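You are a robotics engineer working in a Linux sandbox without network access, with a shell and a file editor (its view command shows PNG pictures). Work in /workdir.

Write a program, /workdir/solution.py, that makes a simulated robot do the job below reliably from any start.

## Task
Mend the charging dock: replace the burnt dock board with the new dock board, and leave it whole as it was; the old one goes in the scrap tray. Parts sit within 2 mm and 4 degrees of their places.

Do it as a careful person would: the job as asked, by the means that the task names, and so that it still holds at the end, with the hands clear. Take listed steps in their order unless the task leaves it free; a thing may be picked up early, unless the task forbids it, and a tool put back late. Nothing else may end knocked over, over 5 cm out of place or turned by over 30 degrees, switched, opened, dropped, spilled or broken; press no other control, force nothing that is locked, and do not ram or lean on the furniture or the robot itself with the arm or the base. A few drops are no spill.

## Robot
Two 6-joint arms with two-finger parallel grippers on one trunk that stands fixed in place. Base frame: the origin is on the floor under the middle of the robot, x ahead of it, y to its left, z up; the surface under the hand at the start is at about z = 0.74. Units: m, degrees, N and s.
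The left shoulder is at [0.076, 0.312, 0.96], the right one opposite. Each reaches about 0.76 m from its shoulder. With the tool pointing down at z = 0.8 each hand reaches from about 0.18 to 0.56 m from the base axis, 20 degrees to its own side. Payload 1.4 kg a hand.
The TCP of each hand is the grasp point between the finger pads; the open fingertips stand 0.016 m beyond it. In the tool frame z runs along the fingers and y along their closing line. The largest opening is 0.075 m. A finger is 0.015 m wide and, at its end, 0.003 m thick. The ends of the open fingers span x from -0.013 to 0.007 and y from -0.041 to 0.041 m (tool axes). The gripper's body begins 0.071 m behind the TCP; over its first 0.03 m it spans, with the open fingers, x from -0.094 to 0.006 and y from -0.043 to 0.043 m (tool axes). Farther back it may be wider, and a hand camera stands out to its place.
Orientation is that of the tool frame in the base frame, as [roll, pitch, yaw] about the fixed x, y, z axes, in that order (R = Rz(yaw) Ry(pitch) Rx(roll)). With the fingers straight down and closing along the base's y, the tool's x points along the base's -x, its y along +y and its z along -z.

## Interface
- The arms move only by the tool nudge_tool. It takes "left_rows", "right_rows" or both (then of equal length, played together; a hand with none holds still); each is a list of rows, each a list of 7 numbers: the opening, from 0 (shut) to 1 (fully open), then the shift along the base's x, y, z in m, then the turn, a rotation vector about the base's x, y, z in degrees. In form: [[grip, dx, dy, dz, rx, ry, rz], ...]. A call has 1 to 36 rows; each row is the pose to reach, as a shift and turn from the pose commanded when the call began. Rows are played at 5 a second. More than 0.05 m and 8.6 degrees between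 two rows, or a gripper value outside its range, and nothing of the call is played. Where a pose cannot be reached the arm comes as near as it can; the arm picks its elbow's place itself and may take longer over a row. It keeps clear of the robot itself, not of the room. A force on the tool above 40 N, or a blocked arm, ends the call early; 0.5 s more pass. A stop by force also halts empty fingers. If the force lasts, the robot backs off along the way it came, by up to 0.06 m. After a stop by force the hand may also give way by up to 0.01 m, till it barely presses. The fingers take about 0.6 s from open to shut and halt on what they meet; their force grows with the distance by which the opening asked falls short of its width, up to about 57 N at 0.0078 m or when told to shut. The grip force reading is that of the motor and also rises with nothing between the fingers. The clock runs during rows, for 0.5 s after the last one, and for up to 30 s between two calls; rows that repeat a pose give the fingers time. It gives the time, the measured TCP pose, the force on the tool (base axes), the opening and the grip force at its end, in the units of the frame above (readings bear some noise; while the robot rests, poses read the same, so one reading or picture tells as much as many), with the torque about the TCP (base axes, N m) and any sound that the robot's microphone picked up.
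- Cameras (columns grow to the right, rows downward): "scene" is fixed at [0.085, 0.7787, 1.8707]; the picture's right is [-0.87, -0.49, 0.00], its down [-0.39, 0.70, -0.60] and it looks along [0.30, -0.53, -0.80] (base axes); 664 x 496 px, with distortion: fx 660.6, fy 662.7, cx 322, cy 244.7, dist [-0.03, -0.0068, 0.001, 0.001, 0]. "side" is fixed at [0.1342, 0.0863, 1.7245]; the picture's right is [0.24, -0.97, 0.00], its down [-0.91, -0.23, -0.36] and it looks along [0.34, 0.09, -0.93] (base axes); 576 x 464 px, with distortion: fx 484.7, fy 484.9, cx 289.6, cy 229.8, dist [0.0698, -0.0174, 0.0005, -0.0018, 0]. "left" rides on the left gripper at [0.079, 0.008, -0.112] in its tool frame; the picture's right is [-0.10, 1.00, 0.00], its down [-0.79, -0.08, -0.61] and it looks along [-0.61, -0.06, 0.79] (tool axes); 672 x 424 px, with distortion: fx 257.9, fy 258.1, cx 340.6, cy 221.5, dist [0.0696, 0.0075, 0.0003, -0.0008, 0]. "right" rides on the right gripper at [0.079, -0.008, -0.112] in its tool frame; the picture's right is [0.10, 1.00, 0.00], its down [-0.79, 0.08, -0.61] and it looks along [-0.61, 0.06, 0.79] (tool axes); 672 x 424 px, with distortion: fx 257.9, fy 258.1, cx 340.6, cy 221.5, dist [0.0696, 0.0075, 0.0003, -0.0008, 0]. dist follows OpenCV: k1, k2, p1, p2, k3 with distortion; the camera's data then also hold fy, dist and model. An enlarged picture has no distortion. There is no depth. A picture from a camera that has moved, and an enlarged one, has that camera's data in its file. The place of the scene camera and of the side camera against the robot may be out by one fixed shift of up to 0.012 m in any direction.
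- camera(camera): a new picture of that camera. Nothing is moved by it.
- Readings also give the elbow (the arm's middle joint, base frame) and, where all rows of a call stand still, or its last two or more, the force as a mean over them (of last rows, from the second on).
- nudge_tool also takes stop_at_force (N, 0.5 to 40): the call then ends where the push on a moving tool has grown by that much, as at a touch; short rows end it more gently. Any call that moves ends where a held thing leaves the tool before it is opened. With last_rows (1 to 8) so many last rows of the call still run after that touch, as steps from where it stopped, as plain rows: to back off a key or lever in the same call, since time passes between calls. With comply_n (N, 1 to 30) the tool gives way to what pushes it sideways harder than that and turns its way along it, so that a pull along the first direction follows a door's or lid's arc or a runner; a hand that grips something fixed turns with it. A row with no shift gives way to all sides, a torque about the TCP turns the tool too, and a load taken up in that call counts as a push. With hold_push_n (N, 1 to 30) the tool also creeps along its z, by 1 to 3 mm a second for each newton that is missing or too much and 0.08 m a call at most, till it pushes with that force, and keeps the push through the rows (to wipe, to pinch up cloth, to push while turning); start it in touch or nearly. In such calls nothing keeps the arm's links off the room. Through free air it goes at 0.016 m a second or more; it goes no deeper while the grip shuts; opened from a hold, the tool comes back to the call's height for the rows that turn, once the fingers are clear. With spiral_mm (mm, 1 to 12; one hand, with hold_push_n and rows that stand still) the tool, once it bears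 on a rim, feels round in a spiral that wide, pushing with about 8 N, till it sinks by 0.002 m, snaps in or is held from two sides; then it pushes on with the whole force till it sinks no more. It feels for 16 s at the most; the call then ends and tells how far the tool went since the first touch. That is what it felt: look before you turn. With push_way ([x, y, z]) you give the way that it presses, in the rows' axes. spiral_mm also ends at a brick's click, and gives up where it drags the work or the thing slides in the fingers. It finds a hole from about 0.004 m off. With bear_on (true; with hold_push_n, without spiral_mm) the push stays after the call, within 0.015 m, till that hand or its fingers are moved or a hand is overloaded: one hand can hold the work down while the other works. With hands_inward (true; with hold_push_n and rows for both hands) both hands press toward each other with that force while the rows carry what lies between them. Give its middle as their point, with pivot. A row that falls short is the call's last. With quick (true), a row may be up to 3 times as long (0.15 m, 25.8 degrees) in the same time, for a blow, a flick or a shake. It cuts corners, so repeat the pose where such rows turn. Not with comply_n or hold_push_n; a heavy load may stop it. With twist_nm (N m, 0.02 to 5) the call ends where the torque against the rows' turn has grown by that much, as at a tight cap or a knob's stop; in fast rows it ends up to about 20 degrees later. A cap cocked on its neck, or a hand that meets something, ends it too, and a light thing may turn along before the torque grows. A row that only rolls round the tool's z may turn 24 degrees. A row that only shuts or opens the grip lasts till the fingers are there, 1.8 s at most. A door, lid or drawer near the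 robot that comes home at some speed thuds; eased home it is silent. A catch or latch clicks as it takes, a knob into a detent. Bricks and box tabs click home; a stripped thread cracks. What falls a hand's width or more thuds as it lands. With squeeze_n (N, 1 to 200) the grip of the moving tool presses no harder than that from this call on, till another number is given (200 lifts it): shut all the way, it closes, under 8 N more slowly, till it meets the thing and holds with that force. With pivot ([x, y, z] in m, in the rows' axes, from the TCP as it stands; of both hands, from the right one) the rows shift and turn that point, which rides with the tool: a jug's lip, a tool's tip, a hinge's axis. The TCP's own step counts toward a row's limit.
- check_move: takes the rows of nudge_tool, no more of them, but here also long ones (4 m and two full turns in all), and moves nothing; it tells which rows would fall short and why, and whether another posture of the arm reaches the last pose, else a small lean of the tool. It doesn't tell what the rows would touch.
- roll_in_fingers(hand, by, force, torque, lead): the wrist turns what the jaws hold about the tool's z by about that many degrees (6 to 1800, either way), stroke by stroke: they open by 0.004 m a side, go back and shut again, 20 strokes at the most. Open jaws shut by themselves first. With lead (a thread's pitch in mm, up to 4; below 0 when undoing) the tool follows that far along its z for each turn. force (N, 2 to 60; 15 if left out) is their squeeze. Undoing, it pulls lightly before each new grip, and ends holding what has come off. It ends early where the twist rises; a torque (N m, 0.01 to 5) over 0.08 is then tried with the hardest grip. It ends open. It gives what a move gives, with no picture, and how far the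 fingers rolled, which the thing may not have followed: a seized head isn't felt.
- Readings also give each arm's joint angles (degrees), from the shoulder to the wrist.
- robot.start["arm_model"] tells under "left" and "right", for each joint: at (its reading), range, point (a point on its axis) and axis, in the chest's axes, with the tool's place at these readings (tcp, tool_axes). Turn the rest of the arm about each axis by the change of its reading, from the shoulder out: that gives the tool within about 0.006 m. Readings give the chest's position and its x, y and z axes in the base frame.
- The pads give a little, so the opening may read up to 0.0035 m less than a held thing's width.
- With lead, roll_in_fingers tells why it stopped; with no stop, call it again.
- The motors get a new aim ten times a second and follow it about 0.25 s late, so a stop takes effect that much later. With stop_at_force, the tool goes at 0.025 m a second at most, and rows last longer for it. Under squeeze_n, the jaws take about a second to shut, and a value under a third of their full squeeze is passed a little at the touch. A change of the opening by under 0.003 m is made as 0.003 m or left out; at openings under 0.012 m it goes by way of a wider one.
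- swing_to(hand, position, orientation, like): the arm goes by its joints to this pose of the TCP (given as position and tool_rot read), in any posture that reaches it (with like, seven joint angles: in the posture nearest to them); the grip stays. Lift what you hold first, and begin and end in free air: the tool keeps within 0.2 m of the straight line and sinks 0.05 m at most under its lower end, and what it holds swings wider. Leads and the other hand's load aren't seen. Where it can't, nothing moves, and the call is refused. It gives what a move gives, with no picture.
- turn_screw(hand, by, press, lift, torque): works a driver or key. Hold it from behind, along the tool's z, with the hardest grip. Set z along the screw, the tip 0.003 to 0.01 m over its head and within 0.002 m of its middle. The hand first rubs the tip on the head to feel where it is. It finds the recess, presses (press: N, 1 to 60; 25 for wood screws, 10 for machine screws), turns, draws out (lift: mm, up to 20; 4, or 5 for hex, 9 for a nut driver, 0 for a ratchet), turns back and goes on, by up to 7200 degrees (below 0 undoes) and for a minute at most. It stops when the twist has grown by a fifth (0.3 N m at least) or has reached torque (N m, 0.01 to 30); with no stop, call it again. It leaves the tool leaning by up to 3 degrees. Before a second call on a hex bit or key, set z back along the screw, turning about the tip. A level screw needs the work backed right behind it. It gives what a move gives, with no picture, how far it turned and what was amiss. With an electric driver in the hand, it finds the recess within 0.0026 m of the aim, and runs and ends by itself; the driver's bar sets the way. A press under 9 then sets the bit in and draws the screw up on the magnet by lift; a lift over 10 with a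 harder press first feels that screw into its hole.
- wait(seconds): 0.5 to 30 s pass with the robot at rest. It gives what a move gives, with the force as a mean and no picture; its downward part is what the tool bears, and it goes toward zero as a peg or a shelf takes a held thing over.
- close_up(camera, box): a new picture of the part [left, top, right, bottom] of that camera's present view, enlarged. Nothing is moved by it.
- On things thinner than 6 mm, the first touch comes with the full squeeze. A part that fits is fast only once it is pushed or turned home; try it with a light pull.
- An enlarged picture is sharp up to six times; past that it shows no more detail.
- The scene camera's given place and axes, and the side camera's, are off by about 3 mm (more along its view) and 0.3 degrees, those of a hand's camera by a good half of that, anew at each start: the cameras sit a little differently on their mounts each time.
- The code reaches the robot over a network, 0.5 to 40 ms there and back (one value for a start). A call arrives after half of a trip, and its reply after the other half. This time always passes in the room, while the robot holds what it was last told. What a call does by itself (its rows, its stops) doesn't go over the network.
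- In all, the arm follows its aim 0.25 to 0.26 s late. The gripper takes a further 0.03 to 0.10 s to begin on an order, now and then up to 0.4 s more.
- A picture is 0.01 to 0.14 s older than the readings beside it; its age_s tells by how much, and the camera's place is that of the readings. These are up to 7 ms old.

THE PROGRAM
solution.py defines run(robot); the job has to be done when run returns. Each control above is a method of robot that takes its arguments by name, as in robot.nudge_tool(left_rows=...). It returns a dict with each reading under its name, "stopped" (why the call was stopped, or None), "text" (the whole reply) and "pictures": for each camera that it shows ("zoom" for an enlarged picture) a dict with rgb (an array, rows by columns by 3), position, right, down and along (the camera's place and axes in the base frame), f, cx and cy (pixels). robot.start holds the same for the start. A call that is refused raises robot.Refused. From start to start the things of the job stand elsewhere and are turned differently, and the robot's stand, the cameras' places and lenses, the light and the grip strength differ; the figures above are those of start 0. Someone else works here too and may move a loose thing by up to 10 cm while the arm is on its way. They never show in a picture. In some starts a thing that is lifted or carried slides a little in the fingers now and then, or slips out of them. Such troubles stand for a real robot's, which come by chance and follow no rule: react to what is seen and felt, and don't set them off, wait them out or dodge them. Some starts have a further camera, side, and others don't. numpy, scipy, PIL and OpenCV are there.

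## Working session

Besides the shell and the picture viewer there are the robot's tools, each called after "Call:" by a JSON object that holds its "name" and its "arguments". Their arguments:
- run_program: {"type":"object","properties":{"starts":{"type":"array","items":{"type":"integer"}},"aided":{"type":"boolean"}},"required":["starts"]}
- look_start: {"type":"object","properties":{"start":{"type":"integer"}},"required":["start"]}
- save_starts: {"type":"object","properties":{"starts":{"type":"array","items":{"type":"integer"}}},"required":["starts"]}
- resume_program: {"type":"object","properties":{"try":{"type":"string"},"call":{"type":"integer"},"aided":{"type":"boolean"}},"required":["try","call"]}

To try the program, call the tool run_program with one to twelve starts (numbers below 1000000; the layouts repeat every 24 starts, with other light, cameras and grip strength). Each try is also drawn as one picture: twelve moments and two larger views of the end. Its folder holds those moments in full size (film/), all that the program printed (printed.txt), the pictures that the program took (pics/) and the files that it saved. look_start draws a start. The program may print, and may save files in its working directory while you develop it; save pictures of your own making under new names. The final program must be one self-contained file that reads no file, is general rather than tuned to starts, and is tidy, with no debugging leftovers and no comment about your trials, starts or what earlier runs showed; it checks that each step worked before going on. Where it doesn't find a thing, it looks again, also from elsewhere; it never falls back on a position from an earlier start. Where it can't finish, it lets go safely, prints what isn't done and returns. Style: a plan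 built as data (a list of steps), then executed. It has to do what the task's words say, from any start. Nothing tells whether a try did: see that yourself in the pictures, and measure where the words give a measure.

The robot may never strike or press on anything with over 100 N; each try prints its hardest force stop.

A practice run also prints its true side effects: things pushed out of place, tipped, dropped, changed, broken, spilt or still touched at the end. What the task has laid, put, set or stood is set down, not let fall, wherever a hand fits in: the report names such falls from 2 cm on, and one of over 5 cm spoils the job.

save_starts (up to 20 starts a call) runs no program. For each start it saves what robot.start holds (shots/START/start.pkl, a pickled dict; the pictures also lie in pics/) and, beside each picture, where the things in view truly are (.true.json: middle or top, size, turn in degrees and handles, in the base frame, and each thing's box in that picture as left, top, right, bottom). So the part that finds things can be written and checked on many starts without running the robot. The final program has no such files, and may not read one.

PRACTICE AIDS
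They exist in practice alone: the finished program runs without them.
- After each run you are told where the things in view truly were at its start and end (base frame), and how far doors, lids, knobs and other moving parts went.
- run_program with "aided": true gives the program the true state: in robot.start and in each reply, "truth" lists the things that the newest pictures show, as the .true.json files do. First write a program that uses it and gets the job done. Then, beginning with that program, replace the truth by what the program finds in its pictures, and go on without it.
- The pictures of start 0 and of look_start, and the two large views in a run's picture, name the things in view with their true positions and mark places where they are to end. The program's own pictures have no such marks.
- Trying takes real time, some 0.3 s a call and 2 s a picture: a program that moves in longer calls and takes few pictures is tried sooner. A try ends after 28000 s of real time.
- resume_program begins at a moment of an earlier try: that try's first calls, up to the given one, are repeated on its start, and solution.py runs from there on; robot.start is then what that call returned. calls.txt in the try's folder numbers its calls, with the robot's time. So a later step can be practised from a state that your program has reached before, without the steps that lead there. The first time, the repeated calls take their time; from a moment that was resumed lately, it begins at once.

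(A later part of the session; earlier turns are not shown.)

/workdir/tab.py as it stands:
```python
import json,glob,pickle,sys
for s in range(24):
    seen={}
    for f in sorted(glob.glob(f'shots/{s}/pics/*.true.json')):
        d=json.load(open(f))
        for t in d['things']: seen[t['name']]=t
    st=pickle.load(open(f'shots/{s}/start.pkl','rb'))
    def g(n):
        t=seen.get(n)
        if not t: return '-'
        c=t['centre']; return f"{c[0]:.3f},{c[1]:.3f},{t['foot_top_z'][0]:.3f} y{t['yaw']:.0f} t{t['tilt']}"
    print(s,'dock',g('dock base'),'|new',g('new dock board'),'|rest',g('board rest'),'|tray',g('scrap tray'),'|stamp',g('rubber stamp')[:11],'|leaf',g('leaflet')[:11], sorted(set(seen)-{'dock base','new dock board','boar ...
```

```bash
cd /workdir && ls runs && cat runs/016_start11/printed.txt | cut -c1-260 | head -230
```

```text
003_start0
004_start13
005_start13
006_start13
007_start13
008_start11
009_start11
010_start11
011_start11
012_start11
013_start11
015_start11
015_start4
016_start11
STEP look over the table
  see#3 c3 side leaflet ok q0.37 s1.00 c0.84 inn [ 4.6  2.5 -1.   0.3 -0.3 -3.4] sd [15.  14.4  8.3  0.4  0.4 10. ] (788,-77,0.1 y-88.9 t0.0)  
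  find leaflet True in ['side', 'scene']
  see#4 c4 scene tray ok q0.84 s1.00 c0.92 inn [-2.4 -2.2 -8.2  0.2  0.  -0.7] sd [13.2 13.2  7.2  0.4  0.4 10. ] (522,-217,-0.0 y-93.0 t0.1) err [-3.   3.1 -0. ] 0.0 tt0 
  find tray True in ['side', 'scene']
  see#5 c5 side rest ok q0.71 s1.00 c0.94 inn [ 1.3 -1.9 -8.2 -0.   0.1 -0.8] sd [12.5 12.7  5.9  0.4  0.4 10. ] (508,277,-0.1 y94.0 t0.1) err [ 3.   6.5 -0.1] 180.0 tt0 
  find rest True in ['side', 'scene']
  see#6 c6 scene stamp ok q0.52 s1.00 c0.75 inn [-3.  -4.6 -0.6 -0.1  0.  -5.4] sd [12.  12.2  3.1  0.4  0.4 10. ] (320,58,0.0 y94.8 t0.0) err [-5.4  7.8  0. ] -179.2 tt0 
  find stamp True in ['side', 'scene']
  see#7 c7 scene base ok q0.58 s1.00 c0.89 inn [ 7.5  2.   4.6  0.   0.1 -0.5] sd [11.4 11.6  2.8  0.4  0.4 10. ] (426,147,0.1 y-69.0 t0.1) err [-4.8  5.6  0.2] 0.0 tt0 
  find base True in ['side', 'scene']
  see#8 c8 side new board ok q0.65 s1.00 c0.82 inn [-1.7  0.9 -1.4 -0.   0.  -1.1] sd [11.7 11.6  4.7  7.   7.  10. ] (568,152,-1.1 y123.4 t0.0) err [ 3.6  6.6 -0.8] 0.4 tt0 
  find new board True in ['side', 'scene']
  travel c9 left (250,329,230.5 y154.9 t179.7) err [-0.1 -0.6  0.5]
  fingers c10 left (0.03,) -> 30.2 0.1N
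  mount left [  80.2    8.2 -114.9] sd [0.6 0.7 0.5 0.2 0.2 0.2]
  fingers c12 left (0.065,) -> 65.3 0.1N
  mount left [  80.2    8.3 -114.9] sd [0.6 0.6 0.3 0.2 0.2 0.2]
  travel c14 right (250,-329,231.1 y-155.1 t179.8) err [-0.2  0.8  1.1]
  fingers c15 right (0.03,) -> 30.2 0.0N
  mount right [  81.1   -7.5 -113.8] sd [0.6 0.7 0.5 0.2 0.2 0.2]
  fingers c17 right (0.065,) -> 65.3 0.1N
  mount right [  81.2   -7.6 -113.7] sd [0.6 0.6 0.3 0.2 0.2 0.2]
STEP bring the dock within reach of both hands
STEP pull the cover off
  fingers c27 left (0.075,) -> 75.1 0.2N
  travel c28 left (437,152,119.9 y-159.1 t168.0) err [-0.5  0.7 -0.9]
  see#21 c29 left base ok q0.72 s1.00 c0.94 inn [ 5.7 -5.3  4.7 -3.4 -0.2 -0.7] sd [20.3 21.9 10.2  3.6  3.5  3.4] (438,145,0.1 y-69.3 t0.1) err [6.5 4.  0.2] -0.3 tt0 
  see#21 c29 left cover ok q0.80 s1.00 c0.93 inn [ 0.   0.1 -0.  -0.1  0.2 -0. ] sd [0.7 0.7 0.4 0.4 0.4 1. ] (438,145,10.3 y-69.3 t0.2) err [7.  3.9 0.1] -0.3 tt0 [ 0.   0.1 -0.  -0.   0.1 -0. ]
  settle c30 left (450,150,101.5 y-159.2 t err [0.5 0.7 0.7] 0.2 F[-3.6, 1.8, -0.6] sag[-0.   0.2 -0.  -0.  -0.1  0.1]
  see#22 c31 left base ok q0.76 s0.98 c0.93 inn [-1.8  1.3 -0.  -0.1  0.2  0.1] sd [2.3 2.6 1.3 0.5 0.5 0.5] (438,145,0.1 y-69.3 t0.1) err [7.5 3.7 0.2] -0.3 tt0 
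  see#22 c31 left cover ok q0.77 s0.97 c0.92 inn [-0.   0.1 -0.  -0.2 -0.   0. ] sd [0.3 0.3 0.3 0.2 0.3 0.4] (439,145,10.3 y-69.3 t0.2) err [7.8 3.6 0.1] -0.3 tt0 [ 0.   0.1 -0.  -0.   0.1 -0. ]
  settle c32 left (451,149,80.5 y-159.4 t err [ 0.3 -0.4 -0.4] 0.1 F[-0.4, 0.2, 0.4] sag[-0.   0.   0.2 -0.1 -0.1  0.1]
  see#23 c33 left base ok q0.72 s0.94 c0.90 inn [ 0.2  0.4 -0.2 -0.  -0.   0.1] sd [1.5 1.6 0.9 0.3 0.3 0.3] (439,145,0.1 y-69.3 t0.1) err [7.7 3.6 0.2] -0.3 tt0 
  see#23 c33 left cover ok q0.73 s0.92 c0.89 inn [ 0.   0.  -0.  -0.1 -0.   0. ] sd [0.3 0.3 0.3 0.2 0.2 0.3] (439,145,10.3 y-69.3 t0.2) err [7.9 3.6 0.1] -0.3 tt0 [ 0.   0.1 -0.  -0.   0.1 -0. ]
  settle c34 left (451,149,62.5 y-159.4 t err [ 0.4  0.1 -0.4] 0.1 F[-1.4, -0.7, 0.7] sag[-0.  -0.2  0.5 -0.3 -0.1  0.1]
  see#24 c35 left cover ok q0.75 s0.91 c0.87 inn [ 0.1 -0.2  0.1 -0.1  0.  -0. ] sd [1.3 1.4 0.8 0.3 0.3 0.3] (439,145,10.3 y-69.3 t0.2) err [8.  3.6 0.1] -0.3 tt0 [ 0.   0.1 -0.  -0.   0.1 -0. ]
  fingers c36 left (0.0, 200) -> 55.1 52.8N
  fingers c37 right (0.0,) -> 0.0 37.0N
  travel c38 right (375,121,84.2 y-73.8 t138.2) err [ 2.9 -2.7  0.6]
  see#25 c39 right base ok q0.79 s0.87 c0.74 inn [25.2 -0.2 -2.  -2.8 -4.1 -0.2] sd [20.5 15.8 17.3  3.5  4.   3. ] (440,146,0.1 y-69.6 t0.1) err [8.9 4.  0.2] -0.6 tt0 
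  settle c41 right (373,126,69.1 y-73.1 t err [0.1 0.9 0.5] 0.1 F[0.5, 1.3, 0.7] sag[ 0.1 -0.3  1.1 -0.7 -0.1 -0.3]
  see#26 c42 right base ok q0.69 s0.63 c0.66 inn [ 0.3  1.2  0.8 -0.1 -0.1 -0.1] sd [1.9 1.5 1.6 0.4 0.5 0.4] (440,146,0.1 y-69.5 t0.1) err [9.2 4.5 0.2] -0.5 tt0 
  settle c44 right (402,137,62.8 y-73.2 t err [ 0.2  0.4 -0.7] 0.2 F[0.2, -2.0, 0.5] sag[ 0.  -0.3  1.  -0.8 -0.1 -0.3]
  see#27 c45 right base ok q0.79 s0.64 c0.64 inn [-1.3 -0.2 -0.6 -0.2  0.   0. ] sd [2.7 2.2 2.3 0.5 0.6 0.4] (440,147,0.1 y-69.5 t0.1) err [9.5 5.2 0.2] -0.5 tt0 
  settle c46 right (416,141,62.9 y-73.2 t err [ 0.3 -0.9 -0.6] 0.3 F[-0.9, -1.2, 0.3] sag[ 0.1 -0.4  1.  -0.8 -0.2 -0.2]
  see#28 c47 right base ok q0.78 s0.63 c0.65 inn [-0.8 -0.2 -0.1 -0.2  0.1 -0.1] sd [2.  1.6 1.7 0.4 0.5 0.4] (441,148,0.1 y-69.5 t0.1) err [9.7 5.7 0.2] -0.5 tt0 
  settle c48 right (426,143,53.1 y-73.4 t err [-0.4 -0.6 -1. ] 0.4 F[-1.5, -1.0, 0.3] sag[ 0.  -0.6  1.3 -1.2 -0.4 -0.3]
  see#29 c49 right base ok q0.71 s0.59 c0.63 inn [-1.   0.3  0.1  0.1  0.3  0.1] sd [1.6 1.3 1.4 0.4 0.4 0.3] (441,148,0.1 y-69.5 t0.1) err [9.7 5.6 0.2] -0.5 tt0 
  settle c52 right (426,143,52.6 y-73.1 t err [-0.4 -0.1 -1.5] 0.2 F[-2.0, -2.6, 1.1] sag[ 0.  -0.9  1.4 -1.1 -0.2 -0.3]
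  bear c54 left -3.0 F[2.5, -1.2, -1.9] [452.4 151.9 802.1] w55.1 right 3.0 F[-0.3, 2.6, 2.9] [426.4 143.2 785.1] w0.0
  bear c55 left -4.5 F[2.0, 0.2, -4.7] [452.8 152.  802.4] w55.1 right 4.5 F[0.2, 1.5, 3.8] [425.5 143.2 784.5] w0.0
  bear c56 left -6.0 F[0.2, 0.1, -4.4] [452.9 152.1 802.4] w55.1 right 6.0 F[-0.8, -0.6, 5.8] [423.3 143.3 779.2] w0.0
  bear c57 left -7.5 F[-0.4, 0.4, -9.2] [452.9 151.6 802.7] w55.1 right 7.5 F[-0.1, -0.7, 6.9] [423.6 143.9 778.3] w0.0
  bear c58 left -9.0 F[0.4, -0.9, -11.1] [453.  151.9 802.9] w55.1 right 9.0 F[-2.4, -3.3, 10.2] [423.5 143.8 777.9] w0.0
  bear c59 left -10.5 F[-1.1, 0.4, -13.0] [452.9 152.1 803.2] w55.1 right 10.5 F[-1.7, -1.4, 11.3] [423.4 143.7 778.1] w0.0
  bear c60 left -12.0 F[-1.3, -0.1, -13.0] [453.  151.6 803.3] w55.1 right 12.0 F[-0.7, -0.8, 12.3] [423.7 143.5 777.8] w0.0
  bear c61 left -13.5 F[0.4, -0.3, -14.6] [453.3 151.8 803.6] w55.1 right 13.5 F[-1.7, -1.6, 13.9] [424.1 143.3 777.4] w0.0
  bear c62 left -15.0 F[3.7, -0.5, -16.4] [453.9 152.5 804. ] w55.1 right 15.0 F[-2.5, -2.2, 14.2] [424.1 143.3 777.1] w0.0
  bear c63 left -16.5 F[-1.3, 0.7, -16.0] [453.1 152.5 803.8] w55.1 right 16.5 F[-1.1, -2.0, 18.1] [424.1 143.2 776.9] w0.0
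  bear c64 left -18.0 F[-0.5, 1.4, -19.3] [453.1 151.6 804.1] w55.1 right 18.0 F[-3.7, -1.8, 19.8] [424.1 143.  776.9] w0.0
  bear c65 left -19.5 F[-0.8, 1.1, -20.1] [453.4 152.  804.6] w55.1 right 19.5 F[-3.1, -1.6, 20.5] [423.9 142.6 776.7] w0.0
  bear c66 left -21.0 F[-1.1, 1.3, -22.0] [453.3 151.9 804.9] w55.1 right 21.0 F[-3.5, -2.4, 21.0] [424.1 142.9 776.7] w0.0
  bear c67 left -22.5 F[-0.9, 0.6, -23.1] [453.7 152.  805.9] w55.1 right 22.5 F[-2.0, -2.2, 23.2] [423.2 141.2 775.2] w0.0
  bear c68 left -24.0 F[0.2, 1.1, -24.8] [453.5 151.9 805.9] w55.1 right 24.0 F[-1.9, -2.8, 24.5] [422.8 141.  774.8] w0.0
  bear c69 left -25.5 F[5.5, -1.7, -25.4] [453.1 152.  806.8] w55.1 right 25.5 F[-4.2, -5.0, 27.7] [422.6 140.2 773.6] w0.0
   !! 70 nudge_tool None ['left hand out of reach, approached as far as the arm can: row 1 (row 1: joint 4 at its end (1 is at the shoulder); short by 0.005 m and 1.0 degrees)']
  bear c70 left -27.0 F[2.8, 0.1, -25.4] [453.1 152.2 806.4] w55.1 right 26 F[-3.9, -2.6, 28.0] [422.4 139.4 771.4] w0.0
   !! 71 nudge_tool None ['left hand out of reach, approached as far as the arm can: row 2 (row 2: joint 4 at its end (1 is at the shoulder); short by 0.007 m and 1.0 degrees)']
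  bear c72 left -28.5 F[3.3, 0.1, -25.9] [452.7 152.7 807.3] w55.1 right 26 F[-5.1, -7.6, 35.3] [422.3 139.3 768.8] w0.0
  bear c73 left -30.0 F[3.5, 0.0, -28.3] [452.1 152.9 808. ] w55.1 right 26 F[-5.0, -4.7, 34.4] [422.5 139.3 769. ] w0.0
   !! 74 nudge_tool None ['heard: pop']
  bear c74 left -31.5 F[3.9, 1.9, -25.8] [451.5 153.4 810.1] w55.1 right 26 F[-4.1, -4.2, 34.1] [422.9 140.  769.6] w0.0
  bear c76 left 0 F[0.7, 0.7, 0.7] [452.8 153.3 806.5] w55.1 right 0 F[1.5, 2.9, 4.6] [426.7 147.6 780.2] w0.0
  settle c78 right (413,130,38.9 y-72.3 t err [-13.7 -13.1 -19.1] 4.7 F[-0.4, -1.7, 0.2] sag[ 0.1 -0.4 -2.1 -1.3  2.3 -1.8]
  settle c80 right (413,141,64.3 y-73.0 t err [-3.4 -1.7 -3.2] 1.3 F[0.3, -1.6, -0.7] sag[-0.1 -0.3 -2.5 -2.5  2.5 -2.5]
  settle c82 right (397,136,62.6 y-72.5 t err [-4.7 -1.  -5. ] 1.5 F[1.8, 3.5, -0.5] sag[-0.1 -0.5 -2.5 -2.5  2.5 -2.5]
  settle c84 right (370,128,69.2 y-72.4 t err [-4.1  1.1 -3.4] 1.5 F[-0.9, -2.8, 1.3] sag[-0.  -0.5 -2.5 -2.5  2.5 -2.5]
  travel c85 right (252,-358,209.4 y-151.6 t176.8) err [  1.9 -27.9 -20.6]
  settle c87 left (451,154,75.3 y-158.7 t err [ 0.3  1.8 -2.4] 0.9 F[-0.8, 0.0, -0.1] sag[-0.   0.9 -2.5  2.5 -1.  -0.2]
  settle c89 left (450,153,86.8 y-158.7 t err [-1.1  0.3 -2.9] 0.3 F[-0.7, 1.4, -0.7] sag[-0.   0.9 -2.5  2.5 -1.  -0.3]
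  settle c90 left (451,153,104.0 y-158.9 t err [-0.2  0.1 -1.8] 0.1 F[0.7, -0.4, -1.1] sag[-0.   0.9 -2.5  2.5 -1.  -0.3]
  see#30 c91 left cover ok q0.74 s0.88 c0.84 inn [-0.4  3.8 -1.2  4.9  0.   0. ] sd [1.6 1.7 1.3 1.9 1.9 2. ] (441,149,51.7 y-69.0 t4.9) err [7.9 5.  1.4] -1.0 tt6 [-1.2  0.6 41.4  5.   0.2  0.5]
STEP set the cover aside
  leg cover left tilt -12 w56 goal 1920 (260,230,0.0 y-60.0 t0.0) t142
  travel c94 left (276,236,77.3 y-149.9 t163.3) err [ 4.3 -1.1  0.7]
  see#33 c95 left cover ok q0.72 s0.88 c0.81 inn [ 0.   0.1  0.   0.2 -0.   0. ] sd [1. 1. 1. 2. 2. 2.] (265,229,25.7 y-59.8 t0.5) err [ 5.5  3.9 -0.5] 0.2 tt1 
  settle c97 left (272,237,57.4 y-150.1 t err [ 0.3 -0.  -0.1] 0.2 F[0.5, -0.2, -1.6] sag[-0.1  0.5 -1.7  2.4 -1.  -0.5]
  lower c98 cover [ 0.5  1.   0.4  0.1 -0.1 -0. ] F[0.7, 0.3, 2.6]
  bear c99 left 0 F[-0.1, -1.0, 0.1] [273.1 237.1 792.1] w55.1
  fingers c100 left (0.075,) -> 75.1 0.1N
  settle c101 left (274,237,90.8 y-150.1 t err [ 1.3 -0.2  0.7] 0.1 F[-0.2, 0.0, -0.1] sag[-0.1  0.4 -1.4  2.2 -1.  -0.5]
  see#34 c102 left cover ok q0.74 s0.97 c0.87 inn [-0.3 -0.3 -0.8 -0.7  0.6  0. ] sd [2.3 2.7 1.8 1.1 1.1 1.6] (266,230,-0.0 y-60.1 t0.0) err [10.4  4.  -0.2] -0.1 tt0 
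STEP set the weight aside
  leg weight left tilt 0 w42 goal 2325 (340,370,0.0 y-60.0 t0.0) t154
  travel c105 right (237,-345,209.0 y-153.9 t177.1) err [-13.  -14.9 -21. ]
  fingers c106 left (0.06,) -> 60.0 0.0N
  travel c107 left (438,149,84.5 y110.5 t178.3) err [-3.7  2.2 -3.2]
  see#37 c108 left base ok q0.60 s0.94 c0.86 inn [ 2.9  8.   1.4  2.  -0.6  0.7] sd [7.  6.7 3.  1.1 1.1 2.2] (441,148,0.1 y-69.1 t0.1) err [4.9 2.2 0.2] -1.1 tt0 
  see#37 c108 left weight ok q0.78 s1.00 c0.85 inn [-0.1 -0.2  0.2 -0.2 -0.   0. ] sd [0.7 0.7 0.3 0.4 0.4 1. ] (441,148,11.5 y-69.1 t0.1) err [5.9 3.1 0.5] -1.1 tt0 [-0.  -0.2  0.  -0.1 -0.   0. ]
  settle c110 left (441,147,66.5 y110.7 t err [ 0.2  0.  -1.2] 0.5 F[-0.2, 0.8, -0.5] sag[ 0.6  0.9 -2.5  2.5  0.9  0.4]
  see#38 c111 left base ok q0.62 s1.00 c0.93 inn [0.3 0.1 0.1 0.1 0.  0. ] sd [2.  2.  1.1 0.5 0.4 0.4] (441,148,0.1 y-69.1 t0.1) err [5.  2.1 0.2] -1.1 tt0 
  see#38 c111 left weight ok q0.76 s1.00 c0.86 inn [-0.  -0.1  0.1 -0.3  0.1 -0. ] sd [0.3 0.3 0.3 0.3 0.3 0.3] (441,148,11.5 y-69.1 t0.2) err [5.9 3.  0.5] -1.1 tt0 [-0.1 -0.2  0.1 -0.2 -0.  -0. ]
  settle c113 left (442,145,47.3 y111.1 t err [ 0.9 -1.9 -0.4] 0.4 F[0.8, -0.2, -0.8] sag[ 0.6  0.9 -2.4  2.5  1.   0.3]
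  see#39 c114 left base ok q0.61 s1.00 c0.89 inn [ 0.6  0.5  0.2  0.  -0.1  0.1] sd [1.8 1.8 1.  0.4 0.4 0.4] (441,148,0.1 y-69.0 t0.1) err [5.2 2.  0.2] -1.0 tt0 
  see#39 c114 left weight ok q0.76 s1.00 c0.85 inn [-0.  -0.   0.1 -0.2  0.   0. ] sd [0.3 0.3 0.3 0.3 0.2 0.3] (441,148,11.6 y-69.0 t0.3) err [6.  2.9 0.6] -1.0 tt0 [-0.1 -0.2  0.1 -0.3  0.  -0. ]
  settle c116 left (442,147,28.6 y110.9 t err [ 0.8 -0.4 -1.1] 0.2 F[-0.4, -1.4, -0.1] sag[ 0.6  0.9 -2.4  2.5  1.   0.3]
  see#40 c117 left weight ok q0.73 s1.00 c0.84 inn [-0.7  1.3 -0.3 -0.1  0.2  0.1] sd [1.4 1.3 0.8 0.4 0.3 0.3] (441,148,11.6 y-69.0 t0.4) err [6.  3.  0.6] -1.0 tt0 [-0.1 -0.2  0.1 -0.4  0.  -0. ]
  fingers c118 left (0.0, 200) -> 41.8 52.8N
  settle c120 left (442,145,37.8 y110.7 t err [ 0.3 -0.8 -0.6] 0.2 F[0.4, -0.8, -2.8] sag[ 0.6  0.7 -2.4  2.5  1.   0.3]
  settle c121 left (442,145,50.1 y110.8 t err [ 0.7 -0.4 -0.3] 0.4 F[0.0, 0.2, -2.1] sag[ 0.6  0.8 -2.5  2.5  1.   0.4]
  settle c122 left (441,146,65.0 y111.1 t err [-0.4  0.  -1.4] 0.2 F[0.0, 0.1, -2.0] sag[ 0.6  0.8 -2.5  2.5  1.   0.3]
  see#41 c123 left weight ok q0.73 s0.82 c0.76 inn [ 0.2 -0.4 -0.4 -0.8 -0.1 -0. ] sd [1.3 1.3 1.1 1.8 1.8 1.9] (440,148,47.8 y-68.8 t1.1) err [ 5.5  2.8 -0.2] -0.8 tt0 [-0.1 -0.8 36.3 -1.  -0.2  0.2]
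  leg weight left tilt 0 w42 goal 2316 (340,370,0.0 y-60.0 t0.0) t171
  travel c124 left (345,371,42.7 y119.9 t179.1) err [4.2 3.1 0.4]
  see#42 c125 left weight ok q0.68 s0.83 c0.76 inn [ 0.3 -0.2 -0.5  0.4 -0.4  0.2] sd [1.  1.  1.  2.1 2.  2. ] (344,373,24.9 y-59.8 t0.3) err [ 4.1  2.9 -2.1] -0.8 tt1 
  settle c127 left (342,368,23.1 y119.7 t err [ 0.5 -0.2 -0.7] 0.2 F[0.3, 0.4, -1.6] sag[ 1.  -0.1 -1.3  2.   1.   0.7]
  lower c129 weight [ 0.1 -1.1 -2.3 -0.5  0.   0.1] F[-1.2, -0.6, 4.5]
  bear c130 left 0 F[0.4, 0.0, -0.6] [340.1 367.4 755.7] w41.8
  fingers c131 left (0.06,) -> 59.7 0.0N
  settle c132 left (342,367,54.4 y119.7 t err [ 2.2 -0.2  0.9] 0.3 F[-0.5, 0.5, -0.9] sag[ 1.  -0.1 -1.1  1.9  1.1  0.7]
  see#43 c133 left weight ok q0.72 s1.00 c0.93 inn [-0.5 -0.5 -0.9 -0.5 -0.4 -0.1] sd [2.1 2.8 1.7 1.1 1.  1.6] (342,372,-0.0 y-60.1 t0.0) err [ 6.7  3.8 -0. ] -1.1 tt0 
STEP put the burnt board in the scrap tray
  leg burnt board left tilt 0 w10 goal None (440,-30,0.0 y60.0 t0.0) t185
  fingers c136 left (0.026000000000000002,) -> 25.8 0.1N
  travel c137 left (433,144,90.9 y111.1 t179.4) err [-5.1 -1.1  1.4]
  see#46 c138 left base ok q0.58 s0.96 c0.80 inn [ 0.9  1.3  2.1  0.1  0.1 -0.1] sd [6.7 6.6 2.8 1.1 1.1 1.6] (442,148,0.1 y-68.9 t0.0) err [5.8 2.6 0.3] -0.9 tt0 
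  see#46 c138 left burnt board ok q0.55 s1.00 c0.66 inn [-0.  -0.2  0.1 -0.2 -0.1  0.1] sd [0.7 0.7 0.3 0.4 0.4 1. ] (442,148,4.5 y-68.8 t0.1) err [ 5.7  2.6 -0.2] -0.8 tt0 [-0.  -0.1  0.  -0.1 -0.   0.1]
  settle c139 left (438,145,68.6 y111.3 t err [-0.7 -0.5 -0.9] 0.1 F[-1.5, 0.5, -0.3] sag[ 0.7  0.8 -2.5  2.5  1.2  0.4]
  see#47 c140 left base ok q0.60 s0.88 c0.75 inn [-0.9  2.3  0.   0.2  0.1  0.2] sd [1.6 1.5 0.8 0.4 0.4 0.4] (442,148,0.1 y-68.7 t0.0) err [5.8 2.6 0.3] -0.7 tt0 
  see#47 c140 left burnt board ok q0.59 s0.95 c0.62 inn [-0.1  0.1  0.1 -0.1 -0.1  0.1] sd [0.3 0.3 0.3 0.3 0.3 0.4] (442,148,4.6 y-68.6 t0.1) err [ 5.7  2.6 -0.1] -0.6 tt0 [-0.  -0.2  0.1 -0.1 -0.1  0.1]
  settle c141 left (439,144,49.3 y111.3 t err [ 0.6 -1.  -0.3] 0.2 F[-0.1, -0.3, 0.3] sag[ 0.6  0.8 -2.4  2.5  1.1  0.4]
  see#48 c142 left base ok q0.61 s0.79 c0.70 inn [ 0.3  0.4 -0.1 -0.2  0.1  0. ] sd [1.5 1.4 0.8 0.4 0.3 0.3] (442,148,0.1 y-68.6 t0.0) err [5.9 2.5 0.3] -0.6 tt0 
  see#48 c142 left burnt board ok q0.55 s0.85 c0.60 inn [-0.  -0.   0.1 -0.1  0.1 -0.1] sd [0.3 0.3 0.3 0.3 0.3 0.3] (442,147,4.6 y-68.6 t0.1) err [ 5.7  2.5 -0.1] -0.6 tt0 [-0.1 -0.2  0.1 -0.  -0.1  0.1]
  settle c144 left (440,143,32.2 y111.3 t err [ 1.6 -1.7  0.6] 0.4 F[2.1, -1.1, -0.4] sag[ 0.6  0.7 -2.3  2.5  1.1  0.4]
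  see#49 c145 left burnt board ok q0.64 s0.76 c0.57 inn [ 1.6 -1.   0.7 -0.2 -0.1 -0.2] sd [1.6 1.5 0.9 0.4 0.4 0.4] (442,147,4.6 y-68.6 t0.1) err [ 5.9  2.3 -0.1] -0.6 tt0 [-0.1 -0.2  0.1 -0.1 -0.   0. ]
  settle c148 left (440,146,31.9 y111.8 t err [1.8 0.9 0.3] 0.5 F[-2.0, 0.6, 0.9] sag[ 0.7  0.7 -2.3  2.5  1.2  0.4]
  fingers c149 left (0.0, 35) -> 9.0 33.9N
  settle c151 left (441,143,43.1 y111.4 t err [ 1.1 -1.5 -0.5] 0.6 F[0.1, 0.4, -0.2] sag[ 0.6  0.7 -2.5  2.5  1.2  0.4]
  settle c153 left (441,145,53.8 y111.9 t err [ 0.7  0.4 -1.8] 0.4 F[-1.0, 0.1, 0.2] sag[ 0.6  0.6 -2.5  2.5  1.2  0.1]
  settle c155 left (441,145,70.9 y111.6 t err [ 1.4  0.1 -0.6] 0.4 F[-0.7, 0.6, -0.8] sag[ 0.6  0.7 -2.5  2.5  1.1  0.1]
  see#50 c156 left burnt board ok q0.68 s0.69 c0.55 inn [-0.1  1.4  0.6  0.6  0.2  0.4] sd [2.1 2.  1.4 1.8 1.8 2. ] (444,148,42.3 y-68.2 t0.6) err [ 5.8  3.7 -0.4] -0.2 tt1 [ 0.4  1.7 37.7  0.6 -0.1  0.4]
  leg burnt board left tilt 0 w10 goal None (440,-30,0.0 y60.0 t0.0) t202
  travel c158 left (443,-28,50.1 y-120.4 t176.8) err [-1.1  2.5 -3.2]
  see#51 c159 left burnt board ok q0.70 s0.69 c0.64 inn [-0.3 -0.   0.2 -0.1 -0.1 -0.2] sd [1.  1.  1.1 2.1 2.1 2. ] (439,-26,21.9 y59.5 t2.9) err [5.  0.9 1.2] -0.5 tt3 
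  settle c161 left (443,-29,31.2 y-119.8 t err [-1.5  1.1 -2.9] 0.5 F[-0.6, -0.2, 0.0] sag[-0.1  0.1 -2.1  1.6 -1.1 -0.6]
  lower c162 burnt board [ 0.1  1.4  1.4  0.2 -0.4 -0. ] F[-0.5, 0.0, 2.1]
  bear c163 left 0 F[-3.1, 1.2, 1.2] [441.9 -31.  769.3] w9.3
  fingers c164 left (0.026000000000000002,) -> 26.1 0.2N
  settle c165 left (441,-30,67.1 y-120.3 t err [-2.2  0.1 -0.5] 0.5 F[0.3, -0.1, -0.7] sag[-0.2  0.1 -2.1  1.4 -1.1 -0.6]
  see#52 c166 left burnt board ok q0.68 s0.95 c0.74 inn [-0.3  0.6  0.4  0.3  0.8 -0.1] sd [2.1 2.7 2.  1.2 1.  1.6] (439,-30,0.0 y59.7 t0.0) err [6.  2.5 0.3] -0.3 tt0 
  leg burnt board right tilt 0 w16 goal 19 (532,-216,3.9 y-168.3 t0.1) t217
  travel c170 left (252,331,231.1 y155.2 t177.3) err [2.  0.9 1.1]
  fingers c171 right (0.032,) -> 31.9 0.0N
  travel c172 right (416,-37,65.0 y150.7 t175.0) err [-27.7  -5.1 -20. ]
  see#55 c173 right burnt board ok q0.63 s0.93 c0.74 inn [ 5.7 -1.  -6.4  0.5  1.5  0.9] sd [11.9  9.7  6.   1.8  2.1  2.4] (447,-22,-0.0 y61.5 t0.1) err [13.9  9.6  0.3] 1.5 tt0 
  settle c175 right (423,-38,25.9 y151.8 t err [-27.9 -13.2 -39.1] 3.0 F[-1.4, -0.4, 1.1] sag[ 1.5  2.5 -2.5  2.5  2.5  2.5]
  see#56 c176 right burnt board ok q0.76 s0.73 c0.61 inn [ 1.2 -2.4  1.1 -0.2  0.5  0.8] sd [2.1 1.9 1.4 0.5 0.6 0.5] (449,-21,-0.0 y62.1 t0.1) err [14.1 10.2  0.3] 0.1 tt0 
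  settle c178 right (420,-34,20.5 y152.6 t err [-33.6 -11.3 -24.5] 3.3 F[-3.8, -0.7, 5.8] sag[ 1.5  2.5 -2.5  2.5  2.5  2.5]
  see#57 c179 right burnt board ok q0.76 s0.61 c0.55 inn [ 1.  -0.4 -0.1 -0.1  0.3  0.6] sd [1.5 1.4 1.  0.4 0.5 0.4] (450,-20,-0.0 y62.4 t0.0) err [13.8 10.7  0.3] 0.4 tt0 
  settle c181 right (418,-33,19.9 y153.0 t err [-35.9 -10.3  -7.1] 4.1 F[-6.1, -2.4, 11.8] sag[ 1.5  2.5 -2.5  2.5  2.5  2.5]
  see#58 c182 right burnt board ok q0.75 s0.59 c0.53 inn [ 1.   1.3  0.1 -0.   0.2  0.5] sd [1.4 1.3 1.  0.4 0.4 0.3] (450,-20,-0.0 y62.5 t0.0) err [14.2 11.   0.3] 0.5 tt0 
  settle c185 right (419,-33,19.4 y153.1 t err [-35.9 -10.5  -7.6] 3.4 F[-5.1, -3.6, 13.3] sag[ 1.5  2.5 -2.5  2.5  2.5  2.5]
  fingers c186 right (0.0, 35) -> 0.0 0.1N
Traceback (most recent call last):
  File "solution.py", line 1750, in run
    try: _run(_Rec(robot))
         ~~~~^^^^^^^^^^^^^
  File "solution.py", line 1691, in run
    step.action(job, step.thing)
    ~~~~~~~~~~~^^^^^^^^^^^^^^^^^
  File "solution.py", line 1632, in scrap
    self.carry(name, lambda: (flat(0, 0, np.arange(24) * math.pi / 12, 4 * MM), np.zeros(24)), 'tray')
    ~~~~~~~~~~^^^^^^^^^^^^^^^^^^^^^^^^^^^^^^^^^^^^^^^^^^^^^^^^^^^^^^^^^^^^^^^^^^^^^^^^^^^^^^^^^^^^^^^^
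  File "solution.py", line 1541, in carry
    self.grasp(name, self.leg(name, goals, parent)[0])
    ~~~~~~~~~~^^^^^^^^^^^^^^^^^^^^^^^^^^^^^^^^^^^^^^^^
  File "solution.py", line 1445, in grasp
    raise Mishap(f'the fingers have not got the {name}')
<run_path>.Mishap: the fingers have not got the burnt board
calls 186 pics 58 time 248 cpu 30
```

```bash
cd /workdir && cat exp7.py | head -150; python3 tab.py | head -40
```

```text
def resume(robot):
    st=pickle.load(open('/workdir/shots/11/start.pkl','rb')); now=robot.nudge_tool(left_rows=[[0,0,0,0,0,0,0]]) if 0 else robot.wait(seconds=.5)
    class Rb:
        start=st
        def __getattr__(s,n): return getattr(robot,n)
    x=Y(Rb()); x.r=now; x.sync(); return x
def run(robot):
    x=resume(robot); h,k='left','right'; x.grip={h:0,k:0}
    x.pe[h]=np.array(PE)*MM; x.Re[h]=from_rotvec(RE); x.pe[k]=np.array([-14.2,7.8,0])*MM; x.Re[k]=from_rotvec([4,-1.9,0])
    D=flat(.432,.142,.74,-69); G = rot('z', 90) @ DOWN; mid=D[:3,3]+(0,0,.015)
    Rk,Rh=read_pose(x.r,k)[:3,:3],read_pose(x.r,h)[:3,:3]
    x.push({k:(Rk,None,(0,0,-1)),h:(Rh,None,(0,0,1))},n=3)
    x.zoom(k,mid+(0,0,.015),.2)
    x.go(k,x.true(k)@flat(0,0,-.05,0))
    x.pic(k)
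    x.go(k,pose(DOWN,(.25,-.3,1.0)))
    x.go(h,D@pose(G,(0,.011,.10)),again=1,step=.01)
    x.zoom(h,mid+(0,0,.02),.2); x.zoom('scene',mid,.2)
    P=flat(.39,.29,.73,-75)
    x.go(h,P@flat(0,0,.045,0)@pose(G,(0,.011,.062)))
    x.go(h,P@flat(0,0,.004,0)@pose(G,(0,.011,.062)),again=1,step=.01)
    x.go(h,P@flat(0,0,-.004,0)@pose(G,(0,.011,.062)),step=.004)
    x.setgrip(h,1)
    x.go(h,P@pose(G,(0,.011,.12)))
    x.zoom('scene',mid,.15); x.zoom('side',mid,.15)
    for t,p in ((0,(0,0,.09)),(0,(0,0,.05)),(0,(0,.03,.05))):
        x.go(h,D@pose(G,p)); x.zoom(h,mid,.16)
    x.go(h,D@pose(rot('z',-60)@G,(0,0,.06))); x.zoom(h,mid,.16)
    x.go(h,D@pose(rot('z',60)@G,(0,0,.06))); x.zoom(h,mid,.16)
    x.save()
PE=[-1.2, -3.4, 1.5]; RE=[1.0, -3.1, 0.6]
0 dock 0.545,0.067,0.740 y-50 t0 |new 0.423,0.079,0.740 y150 t0 |rest 0.505,0.320,0.740 y-86 t0 |tray 0.525,-0.170,0.740 y-93 t0 |stamp 0.325,0.100 |leaf - [] True [-0.0001, 0.0, 0.96]
1 dock 0.527,0.126,0.740 y-134 t0 |new 0.464,0.251,0.740 y50 t0 |rest 0.505,0.370,0.740 y-86 t0 |tray 0.525,-0.120,0.740 y-93 t0 |stamp 0.325,0.150 |leaf - [] True [0.0001, 0.0, 0.9601]
2 dock 0.480,0.028,0.740 y-97 t0 |new 0.529,0.163,0.740 y31 t0 |rest 0.505,0.270,0.740 y-86 t0 |tray 0.525,-0.220,0.740 y-93 t0 |stamp 0.325,0.050 |leaf 0.727,0.097 [] True [0.0, -0.0001, 0.9601]
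3 dock 0.507,0.103,0.740 y-67 t0 |new 0.698,0.303,0.746 y-25 t0 |rest 0.657,0.278,0.740 y-109 t0 |tray 0.656,0.066,0.740 y130 t0 |stamp 0.425,0.100 |leaf - [] True [-0.0002, 0.0002, 0.9599]
4 dock 0.427,0.087,0.740 y-102 t0 |new 0.549,0.156,0.740 y-76 t0 |rest 0.505,0.370,0.740 y-86 t0 |tray 0.525,-0.120,0.740 y-93 t0 |stamp 0.325,0.150 |leaf - [] True [-0.0001, 0.0002, 0.9601]
5 dock 0.568,0.129,0.740 y-114 t0 |new 0.520,0.420,0.740 y-95 t9 |rest 0.546,0.348,0.740 y-111 t0 |tray 0.525,-0.170,0.740 y-93 t0 |stamp 0.325,0.100 |leaf - [] True [0.0001, -0.0001, 0.9601]
6 dock 0.518,0.109,0.740 y-119 t0 |new 0.634,0.346,0.740 y30 t0 |rest 0.555,0.320,0.740 y-86 t0 |tray 0.575,-0.170,0.740 y-93 t0 |stamp 0.375,0.100 |leaf - [] True [-0.0001, 0.0001, 0.96]
7 dock 0.536,0.180,0.740 y-55 t0 |new 0.693,0.332,0.740 y83 t8 |rest 0.655,0.273,0.740 y-96 t0 |tray 0.575,-0.170,0.740 y-93 t0 |stamp 0.375,0.100 |leaf - [] True [0.0, 0.0002, 0.9601]
8 dock 0.520,0.031,0.740 y-97 t0 |new 0.584,0.204,0.740 y-175 t0 |rest 0.555,0.320,0.740 y-86 t0 |tray 0.575,-0.170,0.740 y-93 t0 |stamp 0.375,0.100 |leaf - [] True [0.0001, -0.0002, 0.9598]
9 dock 0.567,0.190,0.740 y-80 t0 |new 0.502,0.389,0.740 y150 t13 |rest 0.491,0.337,0.740 y-114 t0 |tray 0.525,-0.120,0.740 y-93 t0 |stamp 0.325,0.150 |leaf 0.725,0.169 [] True [0.0, 0.0001, 0.96]
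10 dock 0.443,0.128,0.740 y-93 t0 |new 0.601,0.258,0.740 y16 t0 |rest 0.505,0.320,0.740 y-86 t0 |tray 0.525,-0.170,0.740 y-93 t0 |stamp 0.325,0.100 |leaf - [] True [0.0, -0.0001, 0.9601]
11 dock 0.431,0.141,0.740 y-69 t0 |new 0.564,0.145,0.740 y123 t0 |rest 0.505,0.270,0.740 y-86 t0 |tray 0.525,-0.220,0.740 y-93 t0 |stamp 0.325,0.050 |leaf - [] True [-0.0001, 0.0, 0.9599]
12 dock 0.440,-0.001,0.740 y-72 t0 |new 0.597,0.339,0.740 y130 t6 |rest 0.530,0.315,0.740 y-101 t0 |tray 0.525,-0.220,0.740 y-93 t0 |stamp 0.325,0.050 |leaf 0.726,-0.08 [] True [-0.0001, 0.0001, 0.9602]
13 dock 0.441,0.189,0.740 y-84 t0 |new 0.494,0.071,0.740 y-127 t0 |rest 0.505,0.370,0.740 y-86 t0 |tray 0.525,-0.120,0.740 y-93 t0 |stamp 0.325,0.150 |leaf - [] True [0.0002, -0.0, 0.9601]
14 dock 0.489,-0.047,0.740 y-91 t0 |new 0.557,0.166,0.740 y66 t0 |rest 0.505,0.270,0.740 y-86 t0 |tray 0.525,-0.220,0.740 y-93 t0 |stamp 0.325,0.050 |leaf - [] True [0.0001, -0.0001, 0.96]
15 dock 0.467,0.058,0.740 y-88 t0 |new 0.501,0.261,0.740 y173 t6 |rest 0.563,0.203,0.740 y-92 t0 |tray 0.525,-0.220,0.740 y-93 t0 |stamp 0.325,0.050 |leaf - [] True [0.0, 0.0001, 0.9599]
16 dock 0.439,0.038,0.740 y-103 t0 |new 0.578,0.104,0.740 y17 t0 |rest 0.505,0.220,0.740 y-86 t0 |tray 0.525,-0.270,0.740 y-93 t0 |stamp 0.325,0.000 |leaf - [] True [-0.0001, -0.0001, 0.96]
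17 dock 0.424,0.064,0.740 y-100 t0 |new 0.345,0.330,0.740 y59 t10 |rest 0.382,0.291,0.740 y-124 t0 |tray 0.525,-0.170,0.740 y-93 t0 |stamp 0.325,0.100 |leaf 0.730,0.015 [] True [-0.0001, -0.0001, 0.9601]
18 dock 0.478,0.030,0.740 y-64 t0 |new 0.632,0.266,0.740 y105 t0 |rest 0.555,0.320,0.740 y-86 t0 |tray 0.575,-0.170,0.740 y-93 t0 |stamp 0.375,0.100 |leaf - [] True [0.0002, 0.0, 0.9599]
19 dock 0.455,0.043,0.740 y-80 t0 |new 0.478,0.274,0.740 y68 t6 |rest 0.440,0.228,0.740 y-50 t0 |tray 0.525,-0.270,0.740 y-93 t0 |stamp 0.325,0.000 |leaf - [] True [-0.0002, -0.0002, 0.9601]
20 dock 0.443,0.237,0.740 y-114 t0 |new 0.496,0.068,0.740 y-20 t0 |rest 0.505,0.370,0.740 y-86 t0 |tray 0.525,-0.120,0.740 y-93 t0 |stamp 0.325,0.150 |leaf - [] True [-0.0001, 0.0001, 0.96]
21 dock 0.493,-0.085,0.740 y-74 t0 |new 0.488,0.132,0.740 y85 t0 |rest 0.555,0.170,0.740 y-86 t0 |tray 0.575,-0.320,0.740 y-93 t0 |stamp 0.375,-0.05 |leaf - [] True [-0.0, -0.0, 0.9601]
22 dock 0.481,0.092,0.740 y-132 t0 |new 0.574,-0.036,0.740 y-157 t0 |rest 0.555,0.270,0.740 y-86 t0 |tray 0.575,-0.220,0.740 y-93 t0 |stamp 0.375,0.050 |leaf - [] True [0.0, 0.0, 0.9602]
23 dock 0.493,0.144,0.740 y-102 t0 |new 0.483,0.391,0.740 y42 t8 |rest 0.520,0.354,0.740 y-115 t0 |tray 0.575,-0.170,0.740 y-93 t0 |stamp 0.375,0.100 |leaf - [] True [0.0, -0.0001, 0.96]
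```

View /workdir/start0/pics/000_side.png

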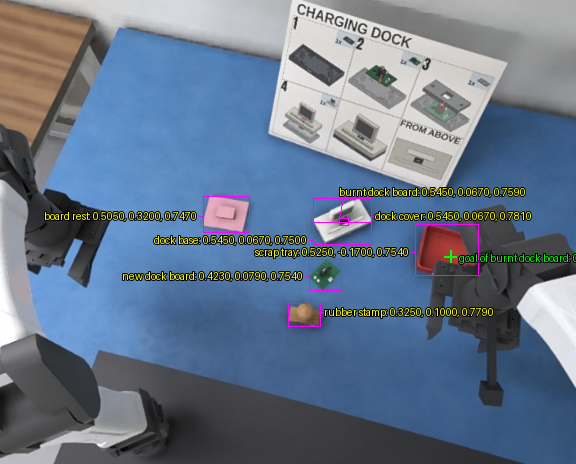

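```bash
cd /workdir && ls runs/016_start11 | head -80; ls runs/016_start11/film; ls runs/012_start11 runs/011_start11 runs/010_start11 | head -60; cat runs/011_start11/printed.txt | cut -c1-220 | tail -60
```

```text
calls.txt
f003_leaflet.jpg
f004_tray.jpg
f005_rest.jpg
f006_stamp.jpg
f007_base.jpg
f008_newboard.jpg
f021_base.jpg
f021_cover.jpg
f022_base.jpg
f022_cover.jpg
f023_base.jpg
f023_cover.jpg
f024_cover.jpg
f025_base.jpg
f026_base.jpg
f027_base.jpg
f028_base.jpg
f029_base.jpg
f030_cover.jpg
f033_cover.jpg
f034_cover.jpg
f037_base.jpg
f037_weight.jpg
f038_base.jpg
f038_weight.jpg
f039_base.jpg
f039_weight.jpg
f040_weight.jpg
f041_weight.jpg
f042_weight.jpg
f043_weight.jpg
f046_base.jpg
f046_burntboard.jpg
f047_base.jpg
f047_burntboard.jpg
f048_base.jpg
f048_burntboard.jpg
f049_burntboard.jpg
f050_burntboard.jpg
f051_burntboard.jpg
f052_burntboard.jpg
f055_burntboard.jpg
f056_burntboard.jpg
f057_burntboard.jpg
f058_burntboard.jpg
film
film.png
fits.pkl
pics
printed.txt
solution.py
00_0s.png
01_14s.png
02_24s.png
03_35s.png
04_60s.png
05_81s.png
06_103s.png
07_115s.png
08_140s.png
09_157s.png
10_198s.png
11_233s.png
runs/010_start11:
calls.txt
film
film.png
log.pkl
pics
printed.txt
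solution.py

runs/011_start11:
calls.txt
film
film.png
log.pkl
pics
printed.txt
solution.py

runs/012_start11:
calls.txt
film
film.png
log.pkl
pics
printed.txt
solution.py
push None []
    right (0, 0, -1) F [0.1, 0.7, 2.6] p [436.4 133.9 782.7] rot [ 0.6 -1.  -0.4] w 0.0 dq [-0.2  0.7  0.6  0.2  0.   0.4]
    left (0, 0, 1) F [-0.1, 0.8, -0.1] p [443.8 148.9 806.1] rot [ 0.3 -0.6  0.1] w 0.0551 dq [ 0.2  0.4 -0.2 -1.2 -0.2  0.3]
go right 2 err [ -6.8  -5.9 -13.5] [-1.7  2.   0.4] F [1.6, 2.7, -1.9] 0.0 40.6 None []
go right 17 err [-3.5  3.7 -1. ] [ 0.1 -0.4 -0.7] F [1.1, 1.1, -1.2] 0.0 40.9 None []
go left 4 err [-0.9  0.8 -3.5] [ 0.   0.3 -0.5] F [-0.3, -0.2, -1.5] 0.0551 52.4 None []
go left 1 err [ 0.5 -0.1 -0.8] [ 0.1 -0.  -0.2] F [-0.1, 0.4, -1.2] 0.0551 53.1 None []
go left 6 err [ 1.4 -1.3  4.8] [-0.3 -0.2  0.2] F [3.2, -0.4, 0.2] 0.0551 53.2 None []
go left 5 err [1.8 0.7 2.8] [-0.2 -0.5  0.1] F [-1.1, -0.7, 0.3] 0.0551 53.1 None []
go left 1 err [-0.6  0.3 -1. ] [ 0.1 -0.  -0.3] F [-1.2, 0.0, 0.2] 0.0551 53.0 None []
go left 2 err [0.4 0.7 2.7] [-0.  -0.1 -0.2] F [0.0, 0.5, 0.7] 0.0551 52.3 None []
grip 0.0751 0.1 [-0.1, 0.6, 1.1] None
go left 3 err [-2.6 -0.2 -5.3] [-0.   0.9 -0. ] F [-0.3, 0.2, -0.3] 0.0751 0.0 None []
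go left 6 err [0.9 0.9 2.6] [ 0.1 -0.8  0. ] F [-2.5, 0.9, 0.4] 0.0751 0.1 None []
go left 2 err [ 2.5 -1.   2.8] [ 0.3 -0.3  0.2] F [-0.2, 0.7, 0.2] 0.0751 0.1 None []
go left 1 err [-2.2  0.2 -2.2] [-0.2  0.5 -0.1] F [-2.8, 0.4, 0.4] 0.0751 0.0 None []
go left 9 err [ 0.1  0.9 -3.3] [0.2 0.4 0.3] F [1.9, -1.1, 0.2] 0.0751 0.2 None []
go left 18 err [-0.6 -1.7  1.2] [ 0.4  0.3 -0.6] F [0.3, -0.4, -0.3] 0.0751 0.0 None []
```

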